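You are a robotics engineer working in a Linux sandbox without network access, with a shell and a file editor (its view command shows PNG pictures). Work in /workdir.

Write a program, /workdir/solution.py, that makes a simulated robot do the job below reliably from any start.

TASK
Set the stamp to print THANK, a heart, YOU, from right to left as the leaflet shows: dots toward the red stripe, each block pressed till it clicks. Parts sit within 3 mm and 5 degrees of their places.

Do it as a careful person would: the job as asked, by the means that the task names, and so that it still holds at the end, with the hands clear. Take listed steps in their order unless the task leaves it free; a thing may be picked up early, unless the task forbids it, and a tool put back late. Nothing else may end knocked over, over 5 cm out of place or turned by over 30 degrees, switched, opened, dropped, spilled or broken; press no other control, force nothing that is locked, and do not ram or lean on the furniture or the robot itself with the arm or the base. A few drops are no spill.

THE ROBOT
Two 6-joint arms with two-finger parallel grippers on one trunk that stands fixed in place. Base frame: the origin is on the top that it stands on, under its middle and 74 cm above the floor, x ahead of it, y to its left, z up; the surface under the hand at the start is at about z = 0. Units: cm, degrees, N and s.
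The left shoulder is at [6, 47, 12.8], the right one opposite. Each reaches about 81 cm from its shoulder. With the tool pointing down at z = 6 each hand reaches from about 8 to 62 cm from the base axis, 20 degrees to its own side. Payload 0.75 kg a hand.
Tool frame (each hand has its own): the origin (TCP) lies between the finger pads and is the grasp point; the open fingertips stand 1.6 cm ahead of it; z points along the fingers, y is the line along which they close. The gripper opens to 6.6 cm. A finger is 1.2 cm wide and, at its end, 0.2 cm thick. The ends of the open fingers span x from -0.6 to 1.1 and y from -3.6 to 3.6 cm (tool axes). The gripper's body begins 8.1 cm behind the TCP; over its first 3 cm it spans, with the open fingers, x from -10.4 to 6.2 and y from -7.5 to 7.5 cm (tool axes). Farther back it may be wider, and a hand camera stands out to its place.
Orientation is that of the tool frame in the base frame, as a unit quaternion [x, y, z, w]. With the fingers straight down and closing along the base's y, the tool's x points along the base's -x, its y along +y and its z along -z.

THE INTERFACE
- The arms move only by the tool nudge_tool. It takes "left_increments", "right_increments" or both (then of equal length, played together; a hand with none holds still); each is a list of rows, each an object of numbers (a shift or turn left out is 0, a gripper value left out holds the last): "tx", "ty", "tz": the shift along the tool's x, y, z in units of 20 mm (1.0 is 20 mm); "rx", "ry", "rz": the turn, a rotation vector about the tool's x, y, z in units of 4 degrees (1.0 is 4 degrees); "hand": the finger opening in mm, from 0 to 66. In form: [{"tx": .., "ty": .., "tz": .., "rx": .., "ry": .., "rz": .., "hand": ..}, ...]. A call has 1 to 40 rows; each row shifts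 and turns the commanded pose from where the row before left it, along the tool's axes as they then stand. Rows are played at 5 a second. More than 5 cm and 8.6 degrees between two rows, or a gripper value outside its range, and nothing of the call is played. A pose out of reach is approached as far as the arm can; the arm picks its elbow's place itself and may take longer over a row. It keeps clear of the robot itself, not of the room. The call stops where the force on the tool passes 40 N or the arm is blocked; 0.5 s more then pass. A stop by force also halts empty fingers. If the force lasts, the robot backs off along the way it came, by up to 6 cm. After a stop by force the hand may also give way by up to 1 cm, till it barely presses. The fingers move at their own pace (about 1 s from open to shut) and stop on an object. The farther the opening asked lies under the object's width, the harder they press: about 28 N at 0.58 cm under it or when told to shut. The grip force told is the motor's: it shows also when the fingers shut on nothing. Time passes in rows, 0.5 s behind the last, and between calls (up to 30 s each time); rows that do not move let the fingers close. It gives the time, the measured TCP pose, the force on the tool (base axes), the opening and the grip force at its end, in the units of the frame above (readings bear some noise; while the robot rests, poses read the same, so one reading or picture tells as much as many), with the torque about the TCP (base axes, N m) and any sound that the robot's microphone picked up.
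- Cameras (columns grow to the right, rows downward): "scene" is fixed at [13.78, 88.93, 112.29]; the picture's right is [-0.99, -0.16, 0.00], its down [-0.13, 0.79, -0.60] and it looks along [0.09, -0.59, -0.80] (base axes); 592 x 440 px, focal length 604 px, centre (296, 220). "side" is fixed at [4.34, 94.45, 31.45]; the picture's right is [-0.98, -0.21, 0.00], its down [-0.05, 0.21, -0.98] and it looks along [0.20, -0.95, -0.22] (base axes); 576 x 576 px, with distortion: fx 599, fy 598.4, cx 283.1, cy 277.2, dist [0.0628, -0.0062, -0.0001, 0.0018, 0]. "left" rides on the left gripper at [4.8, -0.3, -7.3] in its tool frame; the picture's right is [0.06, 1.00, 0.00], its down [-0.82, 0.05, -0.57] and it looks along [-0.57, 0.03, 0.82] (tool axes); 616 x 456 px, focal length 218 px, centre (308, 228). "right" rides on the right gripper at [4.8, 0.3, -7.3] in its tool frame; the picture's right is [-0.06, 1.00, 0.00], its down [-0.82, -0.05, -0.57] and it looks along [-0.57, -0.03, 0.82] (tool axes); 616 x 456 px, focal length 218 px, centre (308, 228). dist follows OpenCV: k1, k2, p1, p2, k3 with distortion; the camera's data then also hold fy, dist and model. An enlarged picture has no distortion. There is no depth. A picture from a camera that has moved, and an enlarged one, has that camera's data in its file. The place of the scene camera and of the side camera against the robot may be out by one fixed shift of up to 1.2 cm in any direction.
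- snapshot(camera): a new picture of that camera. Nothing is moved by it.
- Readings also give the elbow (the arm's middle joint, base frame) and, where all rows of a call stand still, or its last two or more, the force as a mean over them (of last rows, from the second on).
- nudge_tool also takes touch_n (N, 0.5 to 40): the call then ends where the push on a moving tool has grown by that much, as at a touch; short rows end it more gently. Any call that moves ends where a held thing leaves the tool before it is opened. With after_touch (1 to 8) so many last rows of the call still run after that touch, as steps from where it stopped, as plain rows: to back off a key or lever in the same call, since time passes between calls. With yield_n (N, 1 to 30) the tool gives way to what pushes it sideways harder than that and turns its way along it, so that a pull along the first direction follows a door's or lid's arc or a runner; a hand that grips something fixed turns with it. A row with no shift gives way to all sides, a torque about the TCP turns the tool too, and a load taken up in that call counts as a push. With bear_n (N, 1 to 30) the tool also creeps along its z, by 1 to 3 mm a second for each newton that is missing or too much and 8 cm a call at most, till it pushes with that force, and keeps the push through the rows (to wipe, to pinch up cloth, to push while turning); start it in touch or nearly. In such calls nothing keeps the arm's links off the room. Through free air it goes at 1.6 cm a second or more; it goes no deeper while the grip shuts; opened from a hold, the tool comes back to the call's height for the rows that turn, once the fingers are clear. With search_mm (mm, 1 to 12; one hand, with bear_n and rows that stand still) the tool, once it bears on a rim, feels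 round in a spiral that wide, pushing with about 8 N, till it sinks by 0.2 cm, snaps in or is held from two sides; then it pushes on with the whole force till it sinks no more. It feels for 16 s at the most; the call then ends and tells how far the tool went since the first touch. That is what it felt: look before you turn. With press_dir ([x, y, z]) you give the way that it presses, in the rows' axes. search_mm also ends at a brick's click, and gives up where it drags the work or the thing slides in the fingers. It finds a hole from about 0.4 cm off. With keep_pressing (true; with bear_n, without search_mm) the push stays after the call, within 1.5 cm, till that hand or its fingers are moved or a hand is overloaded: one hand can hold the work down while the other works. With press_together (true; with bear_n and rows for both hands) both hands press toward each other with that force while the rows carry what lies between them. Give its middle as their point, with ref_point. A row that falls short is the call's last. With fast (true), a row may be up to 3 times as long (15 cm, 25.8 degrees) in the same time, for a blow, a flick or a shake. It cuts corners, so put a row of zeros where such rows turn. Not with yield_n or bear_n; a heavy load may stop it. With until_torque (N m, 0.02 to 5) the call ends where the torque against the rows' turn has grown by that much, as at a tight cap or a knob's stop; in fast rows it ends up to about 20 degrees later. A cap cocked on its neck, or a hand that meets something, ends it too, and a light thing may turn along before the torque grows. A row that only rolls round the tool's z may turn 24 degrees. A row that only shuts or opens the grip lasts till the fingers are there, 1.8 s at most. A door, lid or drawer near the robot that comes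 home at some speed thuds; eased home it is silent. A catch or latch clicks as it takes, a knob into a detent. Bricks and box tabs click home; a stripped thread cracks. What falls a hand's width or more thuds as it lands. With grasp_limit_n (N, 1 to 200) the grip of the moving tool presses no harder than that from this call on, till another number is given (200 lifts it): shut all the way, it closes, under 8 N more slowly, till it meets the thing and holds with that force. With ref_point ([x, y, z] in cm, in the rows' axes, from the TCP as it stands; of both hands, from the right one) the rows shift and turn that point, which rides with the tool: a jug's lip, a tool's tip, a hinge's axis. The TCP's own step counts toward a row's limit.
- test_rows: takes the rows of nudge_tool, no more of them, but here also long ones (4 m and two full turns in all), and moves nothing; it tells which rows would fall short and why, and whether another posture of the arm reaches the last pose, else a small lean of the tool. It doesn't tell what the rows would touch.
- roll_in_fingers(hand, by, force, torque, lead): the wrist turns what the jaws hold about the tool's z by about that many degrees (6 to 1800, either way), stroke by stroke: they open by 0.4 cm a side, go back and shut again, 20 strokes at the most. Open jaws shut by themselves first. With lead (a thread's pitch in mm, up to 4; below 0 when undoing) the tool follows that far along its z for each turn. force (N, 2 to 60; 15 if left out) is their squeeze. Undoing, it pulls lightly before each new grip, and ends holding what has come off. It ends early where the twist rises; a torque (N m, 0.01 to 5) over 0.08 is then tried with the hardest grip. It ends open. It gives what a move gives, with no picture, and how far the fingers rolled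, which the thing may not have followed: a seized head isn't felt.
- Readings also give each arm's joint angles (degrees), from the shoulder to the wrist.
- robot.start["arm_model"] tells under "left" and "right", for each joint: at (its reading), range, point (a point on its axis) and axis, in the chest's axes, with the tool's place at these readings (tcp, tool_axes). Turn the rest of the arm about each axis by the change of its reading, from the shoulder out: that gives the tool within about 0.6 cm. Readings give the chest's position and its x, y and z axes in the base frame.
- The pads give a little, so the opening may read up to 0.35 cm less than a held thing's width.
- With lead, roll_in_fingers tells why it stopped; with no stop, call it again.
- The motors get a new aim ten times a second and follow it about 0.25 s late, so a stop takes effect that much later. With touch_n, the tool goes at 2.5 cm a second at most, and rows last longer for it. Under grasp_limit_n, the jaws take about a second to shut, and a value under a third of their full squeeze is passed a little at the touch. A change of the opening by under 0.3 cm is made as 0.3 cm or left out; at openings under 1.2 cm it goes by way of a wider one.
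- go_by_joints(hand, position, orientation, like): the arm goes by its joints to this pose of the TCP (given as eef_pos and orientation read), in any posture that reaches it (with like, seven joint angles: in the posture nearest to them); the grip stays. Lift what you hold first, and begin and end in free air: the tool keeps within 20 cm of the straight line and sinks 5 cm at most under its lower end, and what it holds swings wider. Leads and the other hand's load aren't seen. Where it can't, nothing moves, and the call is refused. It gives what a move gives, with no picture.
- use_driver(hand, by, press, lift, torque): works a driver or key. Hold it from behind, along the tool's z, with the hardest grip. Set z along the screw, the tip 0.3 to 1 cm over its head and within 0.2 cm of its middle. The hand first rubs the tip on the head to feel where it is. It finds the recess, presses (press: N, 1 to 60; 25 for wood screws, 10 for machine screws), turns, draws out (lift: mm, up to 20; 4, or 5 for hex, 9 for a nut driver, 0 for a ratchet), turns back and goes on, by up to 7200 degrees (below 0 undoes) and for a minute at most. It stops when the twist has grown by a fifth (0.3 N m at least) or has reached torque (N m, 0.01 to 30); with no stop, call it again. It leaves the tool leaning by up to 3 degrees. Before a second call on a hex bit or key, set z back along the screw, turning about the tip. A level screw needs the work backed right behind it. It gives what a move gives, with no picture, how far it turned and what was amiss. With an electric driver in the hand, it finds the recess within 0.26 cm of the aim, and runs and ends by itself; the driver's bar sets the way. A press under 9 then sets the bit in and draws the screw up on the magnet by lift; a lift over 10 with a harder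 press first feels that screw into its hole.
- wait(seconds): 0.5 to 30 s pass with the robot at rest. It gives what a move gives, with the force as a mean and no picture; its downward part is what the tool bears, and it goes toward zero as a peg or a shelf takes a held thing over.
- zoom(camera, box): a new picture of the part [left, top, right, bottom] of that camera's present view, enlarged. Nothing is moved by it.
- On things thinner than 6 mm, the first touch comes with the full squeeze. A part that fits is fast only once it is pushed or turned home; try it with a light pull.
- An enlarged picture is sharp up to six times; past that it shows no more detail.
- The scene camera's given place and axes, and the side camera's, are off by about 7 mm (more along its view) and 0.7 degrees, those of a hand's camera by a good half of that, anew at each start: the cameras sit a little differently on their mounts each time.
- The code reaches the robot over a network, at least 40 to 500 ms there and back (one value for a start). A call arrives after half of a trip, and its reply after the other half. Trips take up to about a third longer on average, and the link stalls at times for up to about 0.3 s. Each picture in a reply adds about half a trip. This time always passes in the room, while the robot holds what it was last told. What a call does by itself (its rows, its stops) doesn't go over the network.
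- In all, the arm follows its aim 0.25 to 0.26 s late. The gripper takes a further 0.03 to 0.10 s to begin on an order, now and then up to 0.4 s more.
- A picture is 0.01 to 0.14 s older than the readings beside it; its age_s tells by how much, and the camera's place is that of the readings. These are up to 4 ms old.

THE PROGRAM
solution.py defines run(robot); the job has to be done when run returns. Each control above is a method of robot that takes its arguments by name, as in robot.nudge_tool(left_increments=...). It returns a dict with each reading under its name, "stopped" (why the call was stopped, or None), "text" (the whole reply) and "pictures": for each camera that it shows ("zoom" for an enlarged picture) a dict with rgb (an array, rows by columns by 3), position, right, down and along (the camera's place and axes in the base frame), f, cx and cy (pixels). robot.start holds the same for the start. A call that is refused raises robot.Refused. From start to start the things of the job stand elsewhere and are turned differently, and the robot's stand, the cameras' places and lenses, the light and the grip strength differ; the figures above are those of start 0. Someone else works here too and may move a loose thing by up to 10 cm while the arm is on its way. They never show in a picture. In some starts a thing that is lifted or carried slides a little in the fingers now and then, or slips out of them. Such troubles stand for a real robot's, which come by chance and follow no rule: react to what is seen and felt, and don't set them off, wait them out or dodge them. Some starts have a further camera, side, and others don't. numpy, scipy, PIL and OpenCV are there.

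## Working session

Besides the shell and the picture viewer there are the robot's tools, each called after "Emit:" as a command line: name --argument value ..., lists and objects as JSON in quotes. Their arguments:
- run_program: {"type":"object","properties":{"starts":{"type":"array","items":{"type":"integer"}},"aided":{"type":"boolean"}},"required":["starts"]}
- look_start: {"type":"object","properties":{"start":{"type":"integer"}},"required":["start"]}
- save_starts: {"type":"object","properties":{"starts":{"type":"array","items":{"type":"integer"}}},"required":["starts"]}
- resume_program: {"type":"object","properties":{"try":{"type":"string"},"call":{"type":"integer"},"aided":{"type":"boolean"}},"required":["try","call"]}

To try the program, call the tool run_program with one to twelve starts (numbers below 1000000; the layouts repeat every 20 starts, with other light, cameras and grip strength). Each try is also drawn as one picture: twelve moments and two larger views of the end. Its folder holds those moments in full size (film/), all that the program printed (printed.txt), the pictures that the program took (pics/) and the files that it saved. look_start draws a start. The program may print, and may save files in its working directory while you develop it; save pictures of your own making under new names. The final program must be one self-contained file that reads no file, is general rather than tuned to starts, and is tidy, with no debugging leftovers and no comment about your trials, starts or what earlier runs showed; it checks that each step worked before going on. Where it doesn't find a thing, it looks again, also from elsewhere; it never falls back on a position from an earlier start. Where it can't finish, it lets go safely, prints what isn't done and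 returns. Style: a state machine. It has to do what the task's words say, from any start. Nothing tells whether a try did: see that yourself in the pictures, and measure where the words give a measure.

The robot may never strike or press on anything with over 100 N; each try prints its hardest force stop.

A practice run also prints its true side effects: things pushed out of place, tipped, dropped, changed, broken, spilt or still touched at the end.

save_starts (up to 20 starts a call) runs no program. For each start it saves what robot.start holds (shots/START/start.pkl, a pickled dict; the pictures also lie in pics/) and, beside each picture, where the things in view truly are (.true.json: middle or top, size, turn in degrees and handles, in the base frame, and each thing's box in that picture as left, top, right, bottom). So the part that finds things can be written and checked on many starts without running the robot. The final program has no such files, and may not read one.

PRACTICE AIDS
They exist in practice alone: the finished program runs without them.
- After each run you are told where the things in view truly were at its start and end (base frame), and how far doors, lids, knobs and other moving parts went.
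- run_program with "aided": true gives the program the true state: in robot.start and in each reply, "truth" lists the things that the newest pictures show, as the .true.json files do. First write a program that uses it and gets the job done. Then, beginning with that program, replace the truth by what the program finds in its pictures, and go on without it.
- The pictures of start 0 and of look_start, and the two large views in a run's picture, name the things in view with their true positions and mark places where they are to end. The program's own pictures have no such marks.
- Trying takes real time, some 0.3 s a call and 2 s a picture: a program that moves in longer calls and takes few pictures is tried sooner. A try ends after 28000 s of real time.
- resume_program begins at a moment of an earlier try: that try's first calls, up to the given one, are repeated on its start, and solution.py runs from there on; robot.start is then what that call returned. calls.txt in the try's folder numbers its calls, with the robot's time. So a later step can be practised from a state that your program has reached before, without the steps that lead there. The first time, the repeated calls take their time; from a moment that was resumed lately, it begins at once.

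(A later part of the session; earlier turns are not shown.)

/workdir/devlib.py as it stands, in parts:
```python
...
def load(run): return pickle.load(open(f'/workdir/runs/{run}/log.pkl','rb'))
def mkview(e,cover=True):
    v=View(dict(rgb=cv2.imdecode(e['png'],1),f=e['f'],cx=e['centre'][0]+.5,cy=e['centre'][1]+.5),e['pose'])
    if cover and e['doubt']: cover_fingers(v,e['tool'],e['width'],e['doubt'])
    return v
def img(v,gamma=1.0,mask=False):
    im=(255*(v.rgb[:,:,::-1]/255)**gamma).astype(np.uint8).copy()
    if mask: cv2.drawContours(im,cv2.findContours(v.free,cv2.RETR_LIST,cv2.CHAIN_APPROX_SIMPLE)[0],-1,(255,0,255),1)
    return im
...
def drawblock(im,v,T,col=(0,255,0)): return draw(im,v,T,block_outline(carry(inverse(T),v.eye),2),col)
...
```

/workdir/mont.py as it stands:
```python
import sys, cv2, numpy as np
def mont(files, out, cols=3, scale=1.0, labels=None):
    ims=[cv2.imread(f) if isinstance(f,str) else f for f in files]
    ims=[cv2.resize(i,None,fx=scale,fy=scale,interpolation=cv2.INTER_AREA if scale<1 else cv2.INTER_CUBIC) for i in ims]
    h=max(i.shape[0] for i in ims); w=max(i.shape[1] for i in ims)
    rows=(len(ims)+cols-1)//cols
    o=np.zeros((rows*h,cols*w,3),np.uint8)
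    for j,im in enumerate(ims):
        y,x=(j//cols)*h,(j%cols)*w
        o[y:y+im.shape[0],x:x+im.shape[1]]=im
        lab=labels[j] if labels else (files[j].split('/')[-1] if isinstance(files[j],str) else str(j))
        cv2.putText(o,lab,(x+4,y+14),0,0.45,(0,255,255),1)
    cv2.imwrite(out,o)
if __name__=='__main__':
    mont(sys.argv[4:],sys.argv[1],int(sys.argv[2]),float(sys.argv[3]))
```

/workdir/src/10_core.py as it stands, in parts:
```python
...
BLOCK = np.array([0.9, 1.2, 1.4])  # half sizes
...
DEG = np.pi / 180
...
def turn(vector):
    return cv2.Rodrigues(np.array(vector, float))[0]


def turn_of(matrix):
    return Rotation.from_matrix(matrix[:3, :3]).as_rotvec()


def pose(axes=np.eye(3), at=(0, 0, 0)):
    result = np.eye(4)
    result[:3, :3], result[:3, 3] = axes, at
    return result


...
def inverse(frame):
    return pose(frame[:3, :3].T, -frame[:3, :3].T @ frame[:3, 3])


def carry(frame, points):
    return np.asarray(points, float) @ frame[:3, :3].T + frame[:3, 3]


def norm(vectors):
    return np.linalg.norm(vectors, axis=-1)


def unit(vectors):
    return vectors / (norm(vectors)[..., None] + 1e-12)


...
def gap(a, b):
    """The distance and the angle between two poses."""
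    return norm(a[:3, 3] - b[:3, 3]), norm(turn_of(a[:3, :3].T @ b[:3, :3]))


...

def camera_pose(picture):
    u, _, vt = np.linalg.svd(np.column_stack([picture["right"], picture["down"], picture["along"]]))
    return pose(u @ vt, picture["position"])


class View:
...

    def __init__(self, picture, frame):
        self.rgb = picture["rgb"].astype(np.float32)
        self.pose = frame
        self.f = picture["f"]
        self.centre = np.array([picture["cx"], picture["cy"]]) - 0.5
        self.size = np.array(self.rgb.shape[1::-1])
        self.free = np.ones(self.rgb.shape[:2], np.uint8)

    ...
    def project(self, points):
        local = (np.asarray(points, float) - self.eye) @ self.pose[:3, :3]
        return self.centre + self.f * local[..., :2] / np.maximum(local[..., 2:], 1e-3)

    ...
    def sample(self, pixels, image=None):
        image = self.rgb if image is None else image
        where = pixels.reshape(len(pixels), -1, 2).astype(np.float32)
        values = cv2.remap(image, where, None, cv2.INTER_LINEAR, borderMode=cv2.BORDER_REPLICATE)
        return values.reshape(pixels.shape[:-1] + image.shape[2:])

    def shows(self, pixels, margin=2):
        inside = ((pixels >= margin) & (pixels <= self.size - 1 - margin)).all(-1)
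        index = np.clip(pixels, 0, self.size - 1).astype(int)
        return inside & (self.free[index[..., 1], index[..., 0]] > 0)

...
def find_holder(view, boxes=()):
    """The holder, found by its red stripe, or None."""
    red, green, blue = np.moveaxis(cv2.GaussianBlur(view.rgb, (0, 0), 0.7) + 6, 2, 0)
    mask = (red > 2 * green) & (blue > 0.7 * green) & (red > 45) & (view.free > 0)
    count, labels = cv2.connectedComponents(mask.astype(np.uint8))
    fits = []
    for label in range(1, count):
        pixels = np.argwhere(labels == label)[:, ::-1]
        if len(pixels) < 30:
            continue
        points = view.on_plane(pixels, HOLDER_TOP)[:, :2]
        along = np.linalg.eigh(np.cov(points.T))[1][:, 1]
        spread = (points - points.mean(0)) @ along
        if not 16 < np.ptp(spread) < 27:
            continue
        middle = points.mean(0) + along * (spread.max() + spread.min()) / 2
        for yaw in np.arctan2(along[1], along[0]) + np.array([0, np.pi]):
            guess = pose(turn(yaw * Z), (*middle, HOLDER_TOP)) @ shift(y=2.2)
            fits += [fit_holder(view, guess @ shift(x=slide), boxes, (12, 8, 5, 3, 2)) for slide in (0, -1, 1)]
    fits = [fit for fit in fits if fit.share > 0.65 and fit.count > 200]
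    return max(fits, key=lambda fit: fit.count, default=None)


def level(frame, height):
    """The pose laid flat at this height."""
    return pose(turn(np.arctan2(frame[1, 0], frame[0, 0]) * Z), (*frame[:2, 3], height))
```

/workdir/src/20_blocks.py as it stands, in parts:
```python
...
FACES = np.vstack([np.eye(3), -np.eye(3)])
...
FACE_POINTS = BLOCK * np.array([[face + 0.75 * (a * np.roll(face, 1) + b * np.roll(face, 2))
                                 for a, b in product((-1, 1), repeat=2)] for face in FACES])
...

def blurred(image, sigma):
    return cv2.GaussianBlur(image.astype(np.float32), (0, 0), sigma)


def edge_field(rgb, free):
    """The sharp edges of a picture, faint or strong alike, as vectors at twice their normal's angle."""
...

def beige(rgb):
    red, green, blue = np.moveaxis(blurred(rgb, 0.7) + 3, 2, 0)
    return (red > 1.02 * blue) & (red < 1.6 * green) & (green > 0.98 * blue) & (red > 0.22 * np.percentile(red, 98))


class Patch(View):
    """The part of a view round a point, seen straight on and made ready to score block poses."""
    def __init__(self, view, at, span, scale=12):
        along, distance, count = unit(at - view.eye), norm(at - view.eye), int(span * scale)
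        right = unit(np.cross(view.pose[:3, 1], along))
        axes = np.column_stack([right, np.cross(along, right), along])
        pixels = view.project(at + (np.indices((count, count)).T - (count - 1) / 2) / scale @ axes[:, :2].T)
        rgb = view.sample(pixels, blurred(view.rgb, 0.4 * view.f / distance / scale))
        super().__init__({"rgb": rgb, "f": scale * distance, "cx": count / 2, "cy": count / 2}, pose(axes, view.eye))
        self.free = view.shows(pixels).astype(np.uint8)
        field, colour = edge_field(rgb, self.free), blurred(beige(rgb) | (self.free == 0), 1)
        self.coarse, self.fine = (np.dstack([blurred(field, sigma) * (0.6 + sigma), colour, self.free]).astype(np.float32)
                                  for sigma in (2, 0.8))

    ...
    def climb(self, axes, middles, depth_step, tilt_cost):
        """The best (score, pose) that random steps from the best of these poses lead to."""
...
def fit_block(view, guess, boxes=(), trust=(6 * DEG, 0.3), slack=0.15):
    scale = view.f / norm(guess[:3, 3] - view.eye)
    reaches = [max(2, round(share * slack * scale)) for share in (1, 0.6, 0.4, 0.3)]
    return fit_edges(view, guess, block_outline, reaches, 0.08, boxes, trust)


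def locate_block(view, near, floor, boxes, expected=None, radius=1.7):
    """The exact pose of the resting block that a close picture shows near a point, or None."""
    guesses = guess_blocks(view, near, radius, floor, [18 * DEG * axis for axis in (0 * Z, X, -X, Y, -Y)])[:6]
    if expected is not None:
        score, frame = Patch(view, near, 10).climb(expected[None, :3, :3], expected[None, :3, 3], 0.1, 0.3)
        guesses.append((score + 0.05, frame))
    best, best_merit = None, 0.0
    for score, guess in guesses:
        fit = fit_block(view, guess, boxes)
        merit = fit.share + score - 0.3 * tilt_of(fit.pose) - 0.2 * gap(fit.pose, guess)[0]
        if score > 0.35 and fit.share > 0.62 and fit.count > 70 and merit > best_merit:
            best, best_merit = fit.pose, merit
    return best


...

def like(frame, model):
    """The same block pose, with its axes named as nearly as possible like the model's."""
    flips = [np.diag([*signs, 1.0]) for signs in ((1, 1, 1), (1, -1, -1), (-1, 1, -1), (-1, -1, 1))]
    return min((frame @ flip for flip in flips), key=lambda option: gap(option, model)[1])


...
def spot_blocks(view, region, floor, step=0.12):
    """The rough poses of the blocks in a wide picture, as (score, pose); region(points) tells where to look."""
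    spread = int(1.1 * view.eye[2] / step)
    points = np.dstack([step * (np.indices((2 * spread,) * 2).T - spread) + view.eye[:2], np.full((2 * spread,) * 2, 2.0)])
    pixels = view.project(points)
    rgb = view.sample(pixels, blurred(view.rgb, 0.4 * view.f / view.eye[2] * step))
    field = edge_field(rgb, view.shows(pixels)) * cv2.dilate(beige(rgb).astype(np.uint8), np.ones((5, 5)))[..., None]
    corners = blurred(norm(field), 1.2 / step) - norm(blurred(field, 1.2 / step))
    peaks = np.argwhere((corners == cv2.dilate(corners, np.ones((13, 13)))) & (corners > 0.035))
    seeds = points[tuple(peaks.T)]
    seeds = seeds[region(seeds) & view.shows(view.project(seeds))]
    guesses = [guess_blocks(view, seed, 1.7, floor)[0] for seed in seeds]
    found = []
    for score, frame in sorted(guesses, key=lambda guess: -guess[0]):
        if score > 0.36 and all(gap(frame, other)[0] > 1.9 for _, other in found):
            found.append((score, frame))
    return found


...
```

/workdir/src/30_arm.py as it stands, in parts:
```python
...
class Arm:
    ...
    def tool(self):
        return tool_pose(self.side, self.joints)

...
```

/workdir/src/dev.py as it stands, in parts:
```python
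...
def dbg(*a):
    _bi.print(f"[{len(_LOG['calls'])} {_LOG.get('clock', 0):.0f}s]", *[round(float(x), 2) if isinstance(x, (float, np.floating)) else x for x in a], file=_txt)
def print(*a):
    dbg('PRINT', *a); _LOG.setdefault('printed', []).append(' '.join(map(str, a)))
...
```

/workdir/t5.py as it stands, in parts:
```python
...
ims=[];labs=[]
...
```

```bash
cd /workdir && cat > t8.py <<'E'
from devlib import *
def job_of(blob): return pickle.loads(blob)
for run in ('006_start0','006_start1','006_start3','006_start9'):
    L=load(run); S=job_of(L['states'][-1][2]); H=S['d']['holder']
    hs={'left':[], 'right':[]}; bs={'left':[], 'right':[]}
    for e in L['views']:
        v=mkview(e)
        if e['by'] in('calibrate','survey'):
            p=carry(H,[(x,y,0) for x in np.arange(-10,10,.5) for y in (1.7,2.2,2.6,-1.6)]); px=v.project(p); ok=v.shows(px)
            if ok.sum()>40: c=v.sample(px[ok],blurred(v.rgb,.7))+3; hs[e['side']].append(np.c_[c[:,0]/c[:,1],c[:,1]/c[:,2]])
        if e['by']=='look_closely':
            st=job_of(L['states'][e['state']+1][2]) if e['state']+1<len(L['states']) else None
            if st is None: continue
            for b in st['blocks']:
                if b['letter'] is None: continue
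                T=b['pose']; eye=carry(inverse(T),v.eye)
                for f,pts in zip(FACES,FACE_POINTS):
                    if f[2]>0 or unit(eye-f*BLOCK)@f<.3: continue
                    px=v.project(carry(T,np.vstack([pts*.8+.2*pts.mean(0)]))); 
                    if v.shows(px).all() and norm(px.mean(0)-v.size/2)<120: c=v.sample(px,blurred(v.rgb,.7))+3; bs[e['side']].append(np.c_[c[:,0]/c[:,1],c[:,1]/c[:,2]])
    for s in hs:
        print(run,s,'holder r/g',np.percentile(np.vstack(hs[s])[:,0],(5,25,50,95)),'block',np.percentile(np.vstack(bs[s])[:,0],(5,50,75,95)) if bs[s] else None)
E
python3 t8.py; ls shots | head -30; ls shots/0 shots/0/pics
```

```text
006_start0 left holder r/g [1.41 1.5  1.56 1.69] block [1.15 1.21 1.22 1.34]
006_start0 right holder r/g [1.41 1.47 1.51 1.62] block [1.12 1.18 1.21 1.33]
006_start1 left holder r/g [1.24 1.32 1.4  2.17] block [1.09 1.11 1.12 1.13]
006_start1 right holder r/g [1.23 1.28 1.32 2.3 ] block [1.06 1.07 1.08 1.12]
006_start3 left holder r/g [1.32 1.44 1.53 1.99] block [1.17 1.19 1.2  1.21]
006_start3 right holder r/g [0.86 1.33 1.45 1.76] block [1.13 1.18 1.2  1.22]
006_start9 left holder r/g [0.85 1.39 1.48 1.84] block [1.12 1.15 1.17 1.24]
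006_start9 right holder r/g [1.28 1.31 1.35 2.73] block [1.07 1.08 1.1  1.16]
0
1
10
11
12
13
14
15
16
17
18
19
2
3
4
5
6
7
8
9
shots/0:
pics
start.pkl

shots/0/pics:
000_left.json
000_left.png
000_left.true.json
000_right.json
000_right.png
000_right.true.json
000_scene.json
000_scene.png
000_scene.true.json
000_side.json
000_side.png
000_side.true.json
```

```bash
cd /workdir && python3 - <<'E'
import re
def sub(path, old, new, count=1):
    s=open(path).read(); assert s.count(old)>=1, (path, old); open(path,'w').write(s.replace(old,new) if count==0 else s.replace(old,new,count))
c,b,a,p,j=['src/10_core.py','src/20_blocks.py','src/30_arm.py','src/40_plan.py','src/50_job.py']
sub(c,'''    def __init__(self, picture, frame):
        self.rgb = picture["rgb"].astype(np.float32)
        self.pose = frame
''','''    def __init__(self, picture, frame, brown=1.7):
        self.rgb = picture["rgb"].astype(np.float32)
        self.pose = frame
        self.brown = brown  # the holder's red over its green, to this camera
''')
sub(c,'''def level(frame, height):''','''def brownness(view, holder):
    pixels = view.project(carry(holder, [(x, y, 0) for x, y in product(range(-10, 11), (-1.6, 1.7, 2.2, 2.6))]))
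    red, green, _ = (view.sample(pixels, blurred(view.rgb, 0.7)) + 3)[view.shows(pixels)].T
    return np.median(red / green)


def level(frame, height):''')
sub(b,'''def blurred(image, sigma):
    return cv2.GaussianBlur(image.astype(np.float32), (0, 0), sigma)


''','')
sub(c,'''def camera_pose(picture):''','''def blurred(image, sigma):
    return cv2.GaussianBlur(image.astype(np.float32), (0, 0), sigma)


def camera_pose(picture):''')
sub(c,'cv2.GaussianBlur(view.rgb, (0, 0), 0.7) + 6','blurred(view.rgb, 0.7) + 6')
sub(b,'def beige(rgb):','def beige(rgb, brown):')
sub(b,'(red < 1.6 * green)','(red < 0.93 * brown * green)')
sub(b,'blurred(beige(rgb) |','blurred(beige(rgb, view.brown) |')
sub(b,'cv2.dilate(beige(rgb).astype','cv2.dilate(beige(rgb, view.brown).astype')
sub(b,'''def locate_block(view, near, floor, boxes, expected=None, radius=1.7):''','''def locate_block(view, near, floor, boxes, expected=(), radius=1.7):''')
sub(b,'''    if expected is not None:
        score, frame = Patch(view, near, 10).climb(expected[None, :3, :3], expected[None, :3, 3], 0.1, 0.3)
''','''    for frame in expected:
        score, frame = Patch(view, near, 10).climb(frame[None, :3, :3], frame[None, :3, 3], 0.1, 0.3)
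''')
sub(b,'''def like(frame, model):''','''def find_held(view, tool, held, boxes):
    """The pose, in the tool's axes, of a block that may have slid or turned between the fingers, or None."""
    fit = fit_block(view, tool @ held, boxes, slack=0.1)
    if fit.share < 0.8:
        rng = np.random.default_rng(0)
        slides = rng.normal(size=(6000, 3)) * (0.8, 45 * DEG, 0.8) * rng.uniform(0.2, 1, (6000, 1))
        axes = tool[:3, :3] @ Rotation.from_rotvec(slides * Y).as_matrix() @ held[:3, :3]
        frame = Patch(view, carry(tool, held[:3, 3]), 8).climb(axes, carry(tool, (held[:3, 3] + slides) * (X + Z)), 0.1, 0.0)[1]
        fit = max(fit, fit_block(view, frame, boxes, slack=0.1), key=lambda fit: fit.count * fit.share)
    found = like(inverse(tool) @ fit.pose, held)
    return found if fit.share > 0.6 and fit.count > 50 and abs(found[1, 3]) < 0.3 else None


def like(frame, model):''')
E
cat > t9.py <<'E'
from devlib import *
import time
L=load('009_start3'); H0=L['views'][5]['held']; ims=[]
for n in (5,7,9,13,15,23,29,31):
    e=L['views'][n]; v=mkview(e); v.brown=1.45; t=time.time(); h=find_held(v,e['tool'],H0,())
    f=None if h is None else fit_block(v,e['tool']@h,slack=.1)
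    print(n,None if h is None else (h[:3,3],turn_of(h@inverse(H0))/DEG,round(f.share,2),f.count),round(time.time()-t,2))
    im=img(v,.8); ims.append(im if h is None else drawblock(im,v,e['tool']@h))
mont(ims,'v/a.jpg',4,.6)
E
python3 t9.py
```

```text
5 (array([ 0.24, -0.01,  1.8 ]), array([-0.08,  1.06,  0.04]), np.float64(0.79), 93) 0.02
7 (array([0.51, 0.  , 2.23]), array([-0.06, 72.29,  1.04]), np.float64(0.77), 88) 0.09
9 (array([ 0.47, -0.04,  2.26]), array([ 1.32, 69.97,  3.47]), np.float64(0.71), 55) 0.07
13 (array([0.37, 0.01, 2.13]), array([ 0.39, 56.7 ,  1.84]), np.float64(0.62), 70) 0.07
15 (array([ 0.71, -0.  ,  1.46]), array([-0.22, 67.53,  0.78]), np.float64(0.75), 57) 0.07
23 (array([ 0.7 , -0.  ,  1.02]), array([-1.1 , 58.93,  1.24]), np.float64(1.0), 74) 0.07
29 (array([ 0.7 , -0.  ,  1.05]), array([-1.17, 60.27,  1.12]), np.float64(0.97), 72) 0.07
31 (array([ 0.66,  0.04, -0.03]), array([-0.03, 49.67,  0.21]), np.float64(0.83), 75) 0.07
```

View /workdir/v/a.jpg

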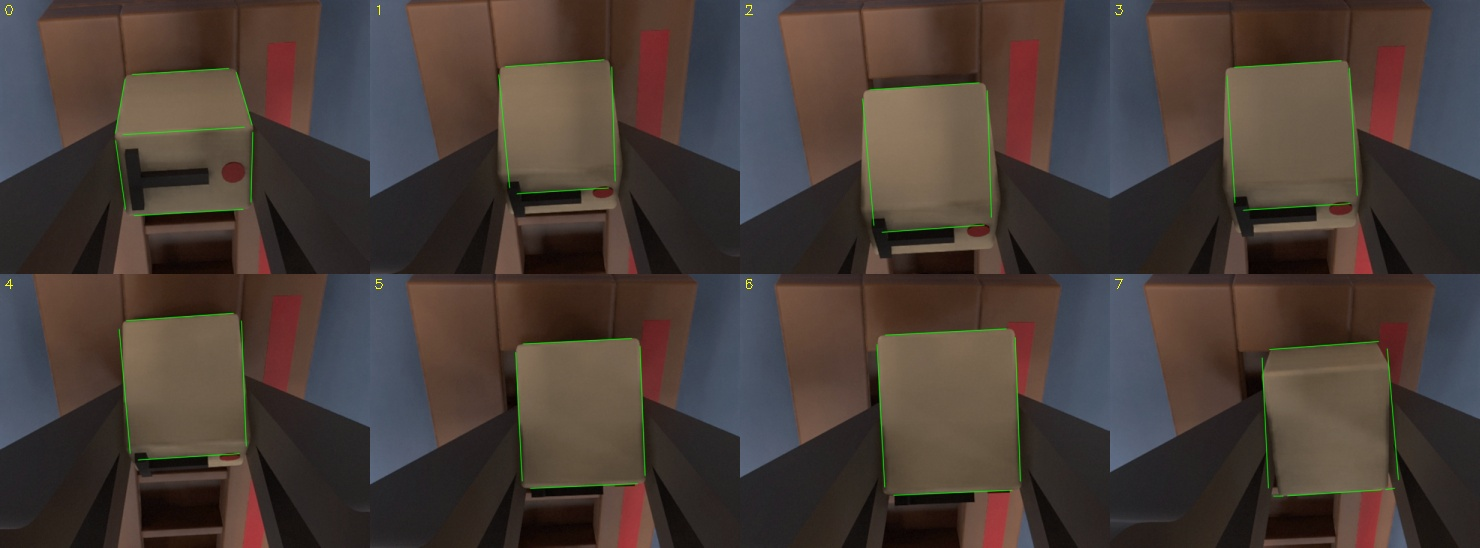

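```bash
cd /workdir && cat > ed.py <<'E'
c,b,a,p,j=['src/10_core.py','src/20_blocks.py','src/30_arm.py','src/40_plan.py','src/50_job.py']
def sub(path, old, new, count=1):
    s=open(path).read(); assert s.count(old)>=1, (path, old); open(path,'w').write(s.replace(old,new) if count==0 else s.replace(old,new,count))
def between(path, start, end, new):
    s=open(path).read(); i=s.index(start); k=s.index(end,i+len(start)) if end else len(s); open(path,'w').write(s[:i]+new+s[k:])
E
python3 - <<'E'
from ed import *
between(b,'def find_held','def like(','''def overflow(view, frame):
    """The share of a band round a block's outline that still has the block's colour."""
    corners = np.array(list(product((-1, 1), repeat=3)))
    masks = []
    for grow in (-0.15, 0.04, 0.2):
        masks.append(np.zeros(view.free.shape, np.uint8))
        outline = cv2.convexHull(view.project(carry(frame, corners * (BLOCK + grow))).astype(np.int32))
        cv2.fillConvexPoly(masks[-1], outline, 1)
    logs = np.log(blurred(view.rgb, 1.5) + 5)
    own = np.median(logs[masks[0] > 0], axis=0)
    band = logs[(masks[2] > masks[1]) & (view.free > 0)] - own
    return ((np.ptp(band, axis=1) < 0.1) & (np.abs(band[:, 0]) < 0.35)).sum() / (len(band) + 1)


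def find_held(view, tool, held, boxes):
    """The pose, in the tool's axes, of a block that may have slid or turned between the fingers, or None."""
    def merit(fit):
        return fit.share + min(fit.count, 110) / 400 - 1.5 * overflow(view, fit.pose) - 0.2 * gap(fit.pose, tool @ held)[1]

    fits = [fit_block(view, tool @ held, boxes, slack=0.1)]
    if merit(fits[0]) < 0.95:
        patch = Patch(view, carry(tool, held[:3, 3]), 8, scale=20)
        slides = np.array(list(product(np.arange(-1.2, 1.21, 0.06), [0], np.arange(-1.5, 1.21, 0.1))))
        middles = carry(tool, held[:3, 3] * (X + Z) + slides)
        for angle in np.arange(-60, 61, 6) * DEG:
            axes = tool[:3, :3] @ turn(angle * Y) @ held[:3, :3]
            scores = patch.scores(patch.coarse, np.tile(axes, (len(middles), 1, 1)), middles)
            fits.append(fit_block(view, pose(axes, middles[scores.argmax()]), boxes, slack=0.1))
    fit = max(fits, key=merit)
    found = inverse(tool) @ fit.pose
    dbg('      held fit', len(fits), fit.share, fit.count, merit(fit))
    return found if merit(fit) > 0.7 and fit.count > 50 and abs(found[1, 3]) < 0.3 else None


''')
E
sed -i 's/^import time/import time; import devlib; devlib.dbg=print/' t9.py; python3 t9.py
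```

```text
      held fit 1 0.85 102 1.1013025719012497
5 (array([ 0.24, -0.01,  1.8 ]), array([-0.08,  1.06,  0.04]), np.float64(0.79), 93) 0.04
      held fit 22 0.9 99 1.0391172738672096
7 (array([0.58, 0.  , 1.41]), array([-0.63, 29.2 , -0.1 ]), np.float64(0.9), 99) 0.4
      held fit 22 0.8545454545454545 94 0.9968754594989199
9 (array([0.62, 0.  , 1.38]), array([-0.46, 25.84,  0.23]), np.float64(0.85), 94) 0.41
      held fit 22 0.8909090909090909 98 1.046872190751691
13 (array([0.62, 0.  , 1.38]), array([-0.52, 25.5 ,  0.32]), np.float64(0.89), 98) 0.39
      held fit 22 0.8522727272727273 75 0.8574599319964985
15 (array([ 0.76, -0.05,  0.86]), array([ 0.45, 48.09,  0.84]), np.float64(0.83), 73) 0.41
      held fit 22 1.0 98 1.054812477835821
23 (array([0.69, 0.01, 0.94]), array([-1.54, 53.82,  0.51]), np.float64(1.0), 98) 0.41
      held fit 22 0.9795918367346939 96 1.0308376253743732
29 (array([0.69, 0.  , 0.94]), array([-1.44, 53.89,  0.66]), np.float64(0.98), 96) 0.41
      held fit 22 0.6060606060606061 60 0.7034016200214948
31 (array([ 0.72, -0.01,  0.23]), array([ 0.35, 10.26, -0.15]), np.float64(0.58), 57) 0.38
```

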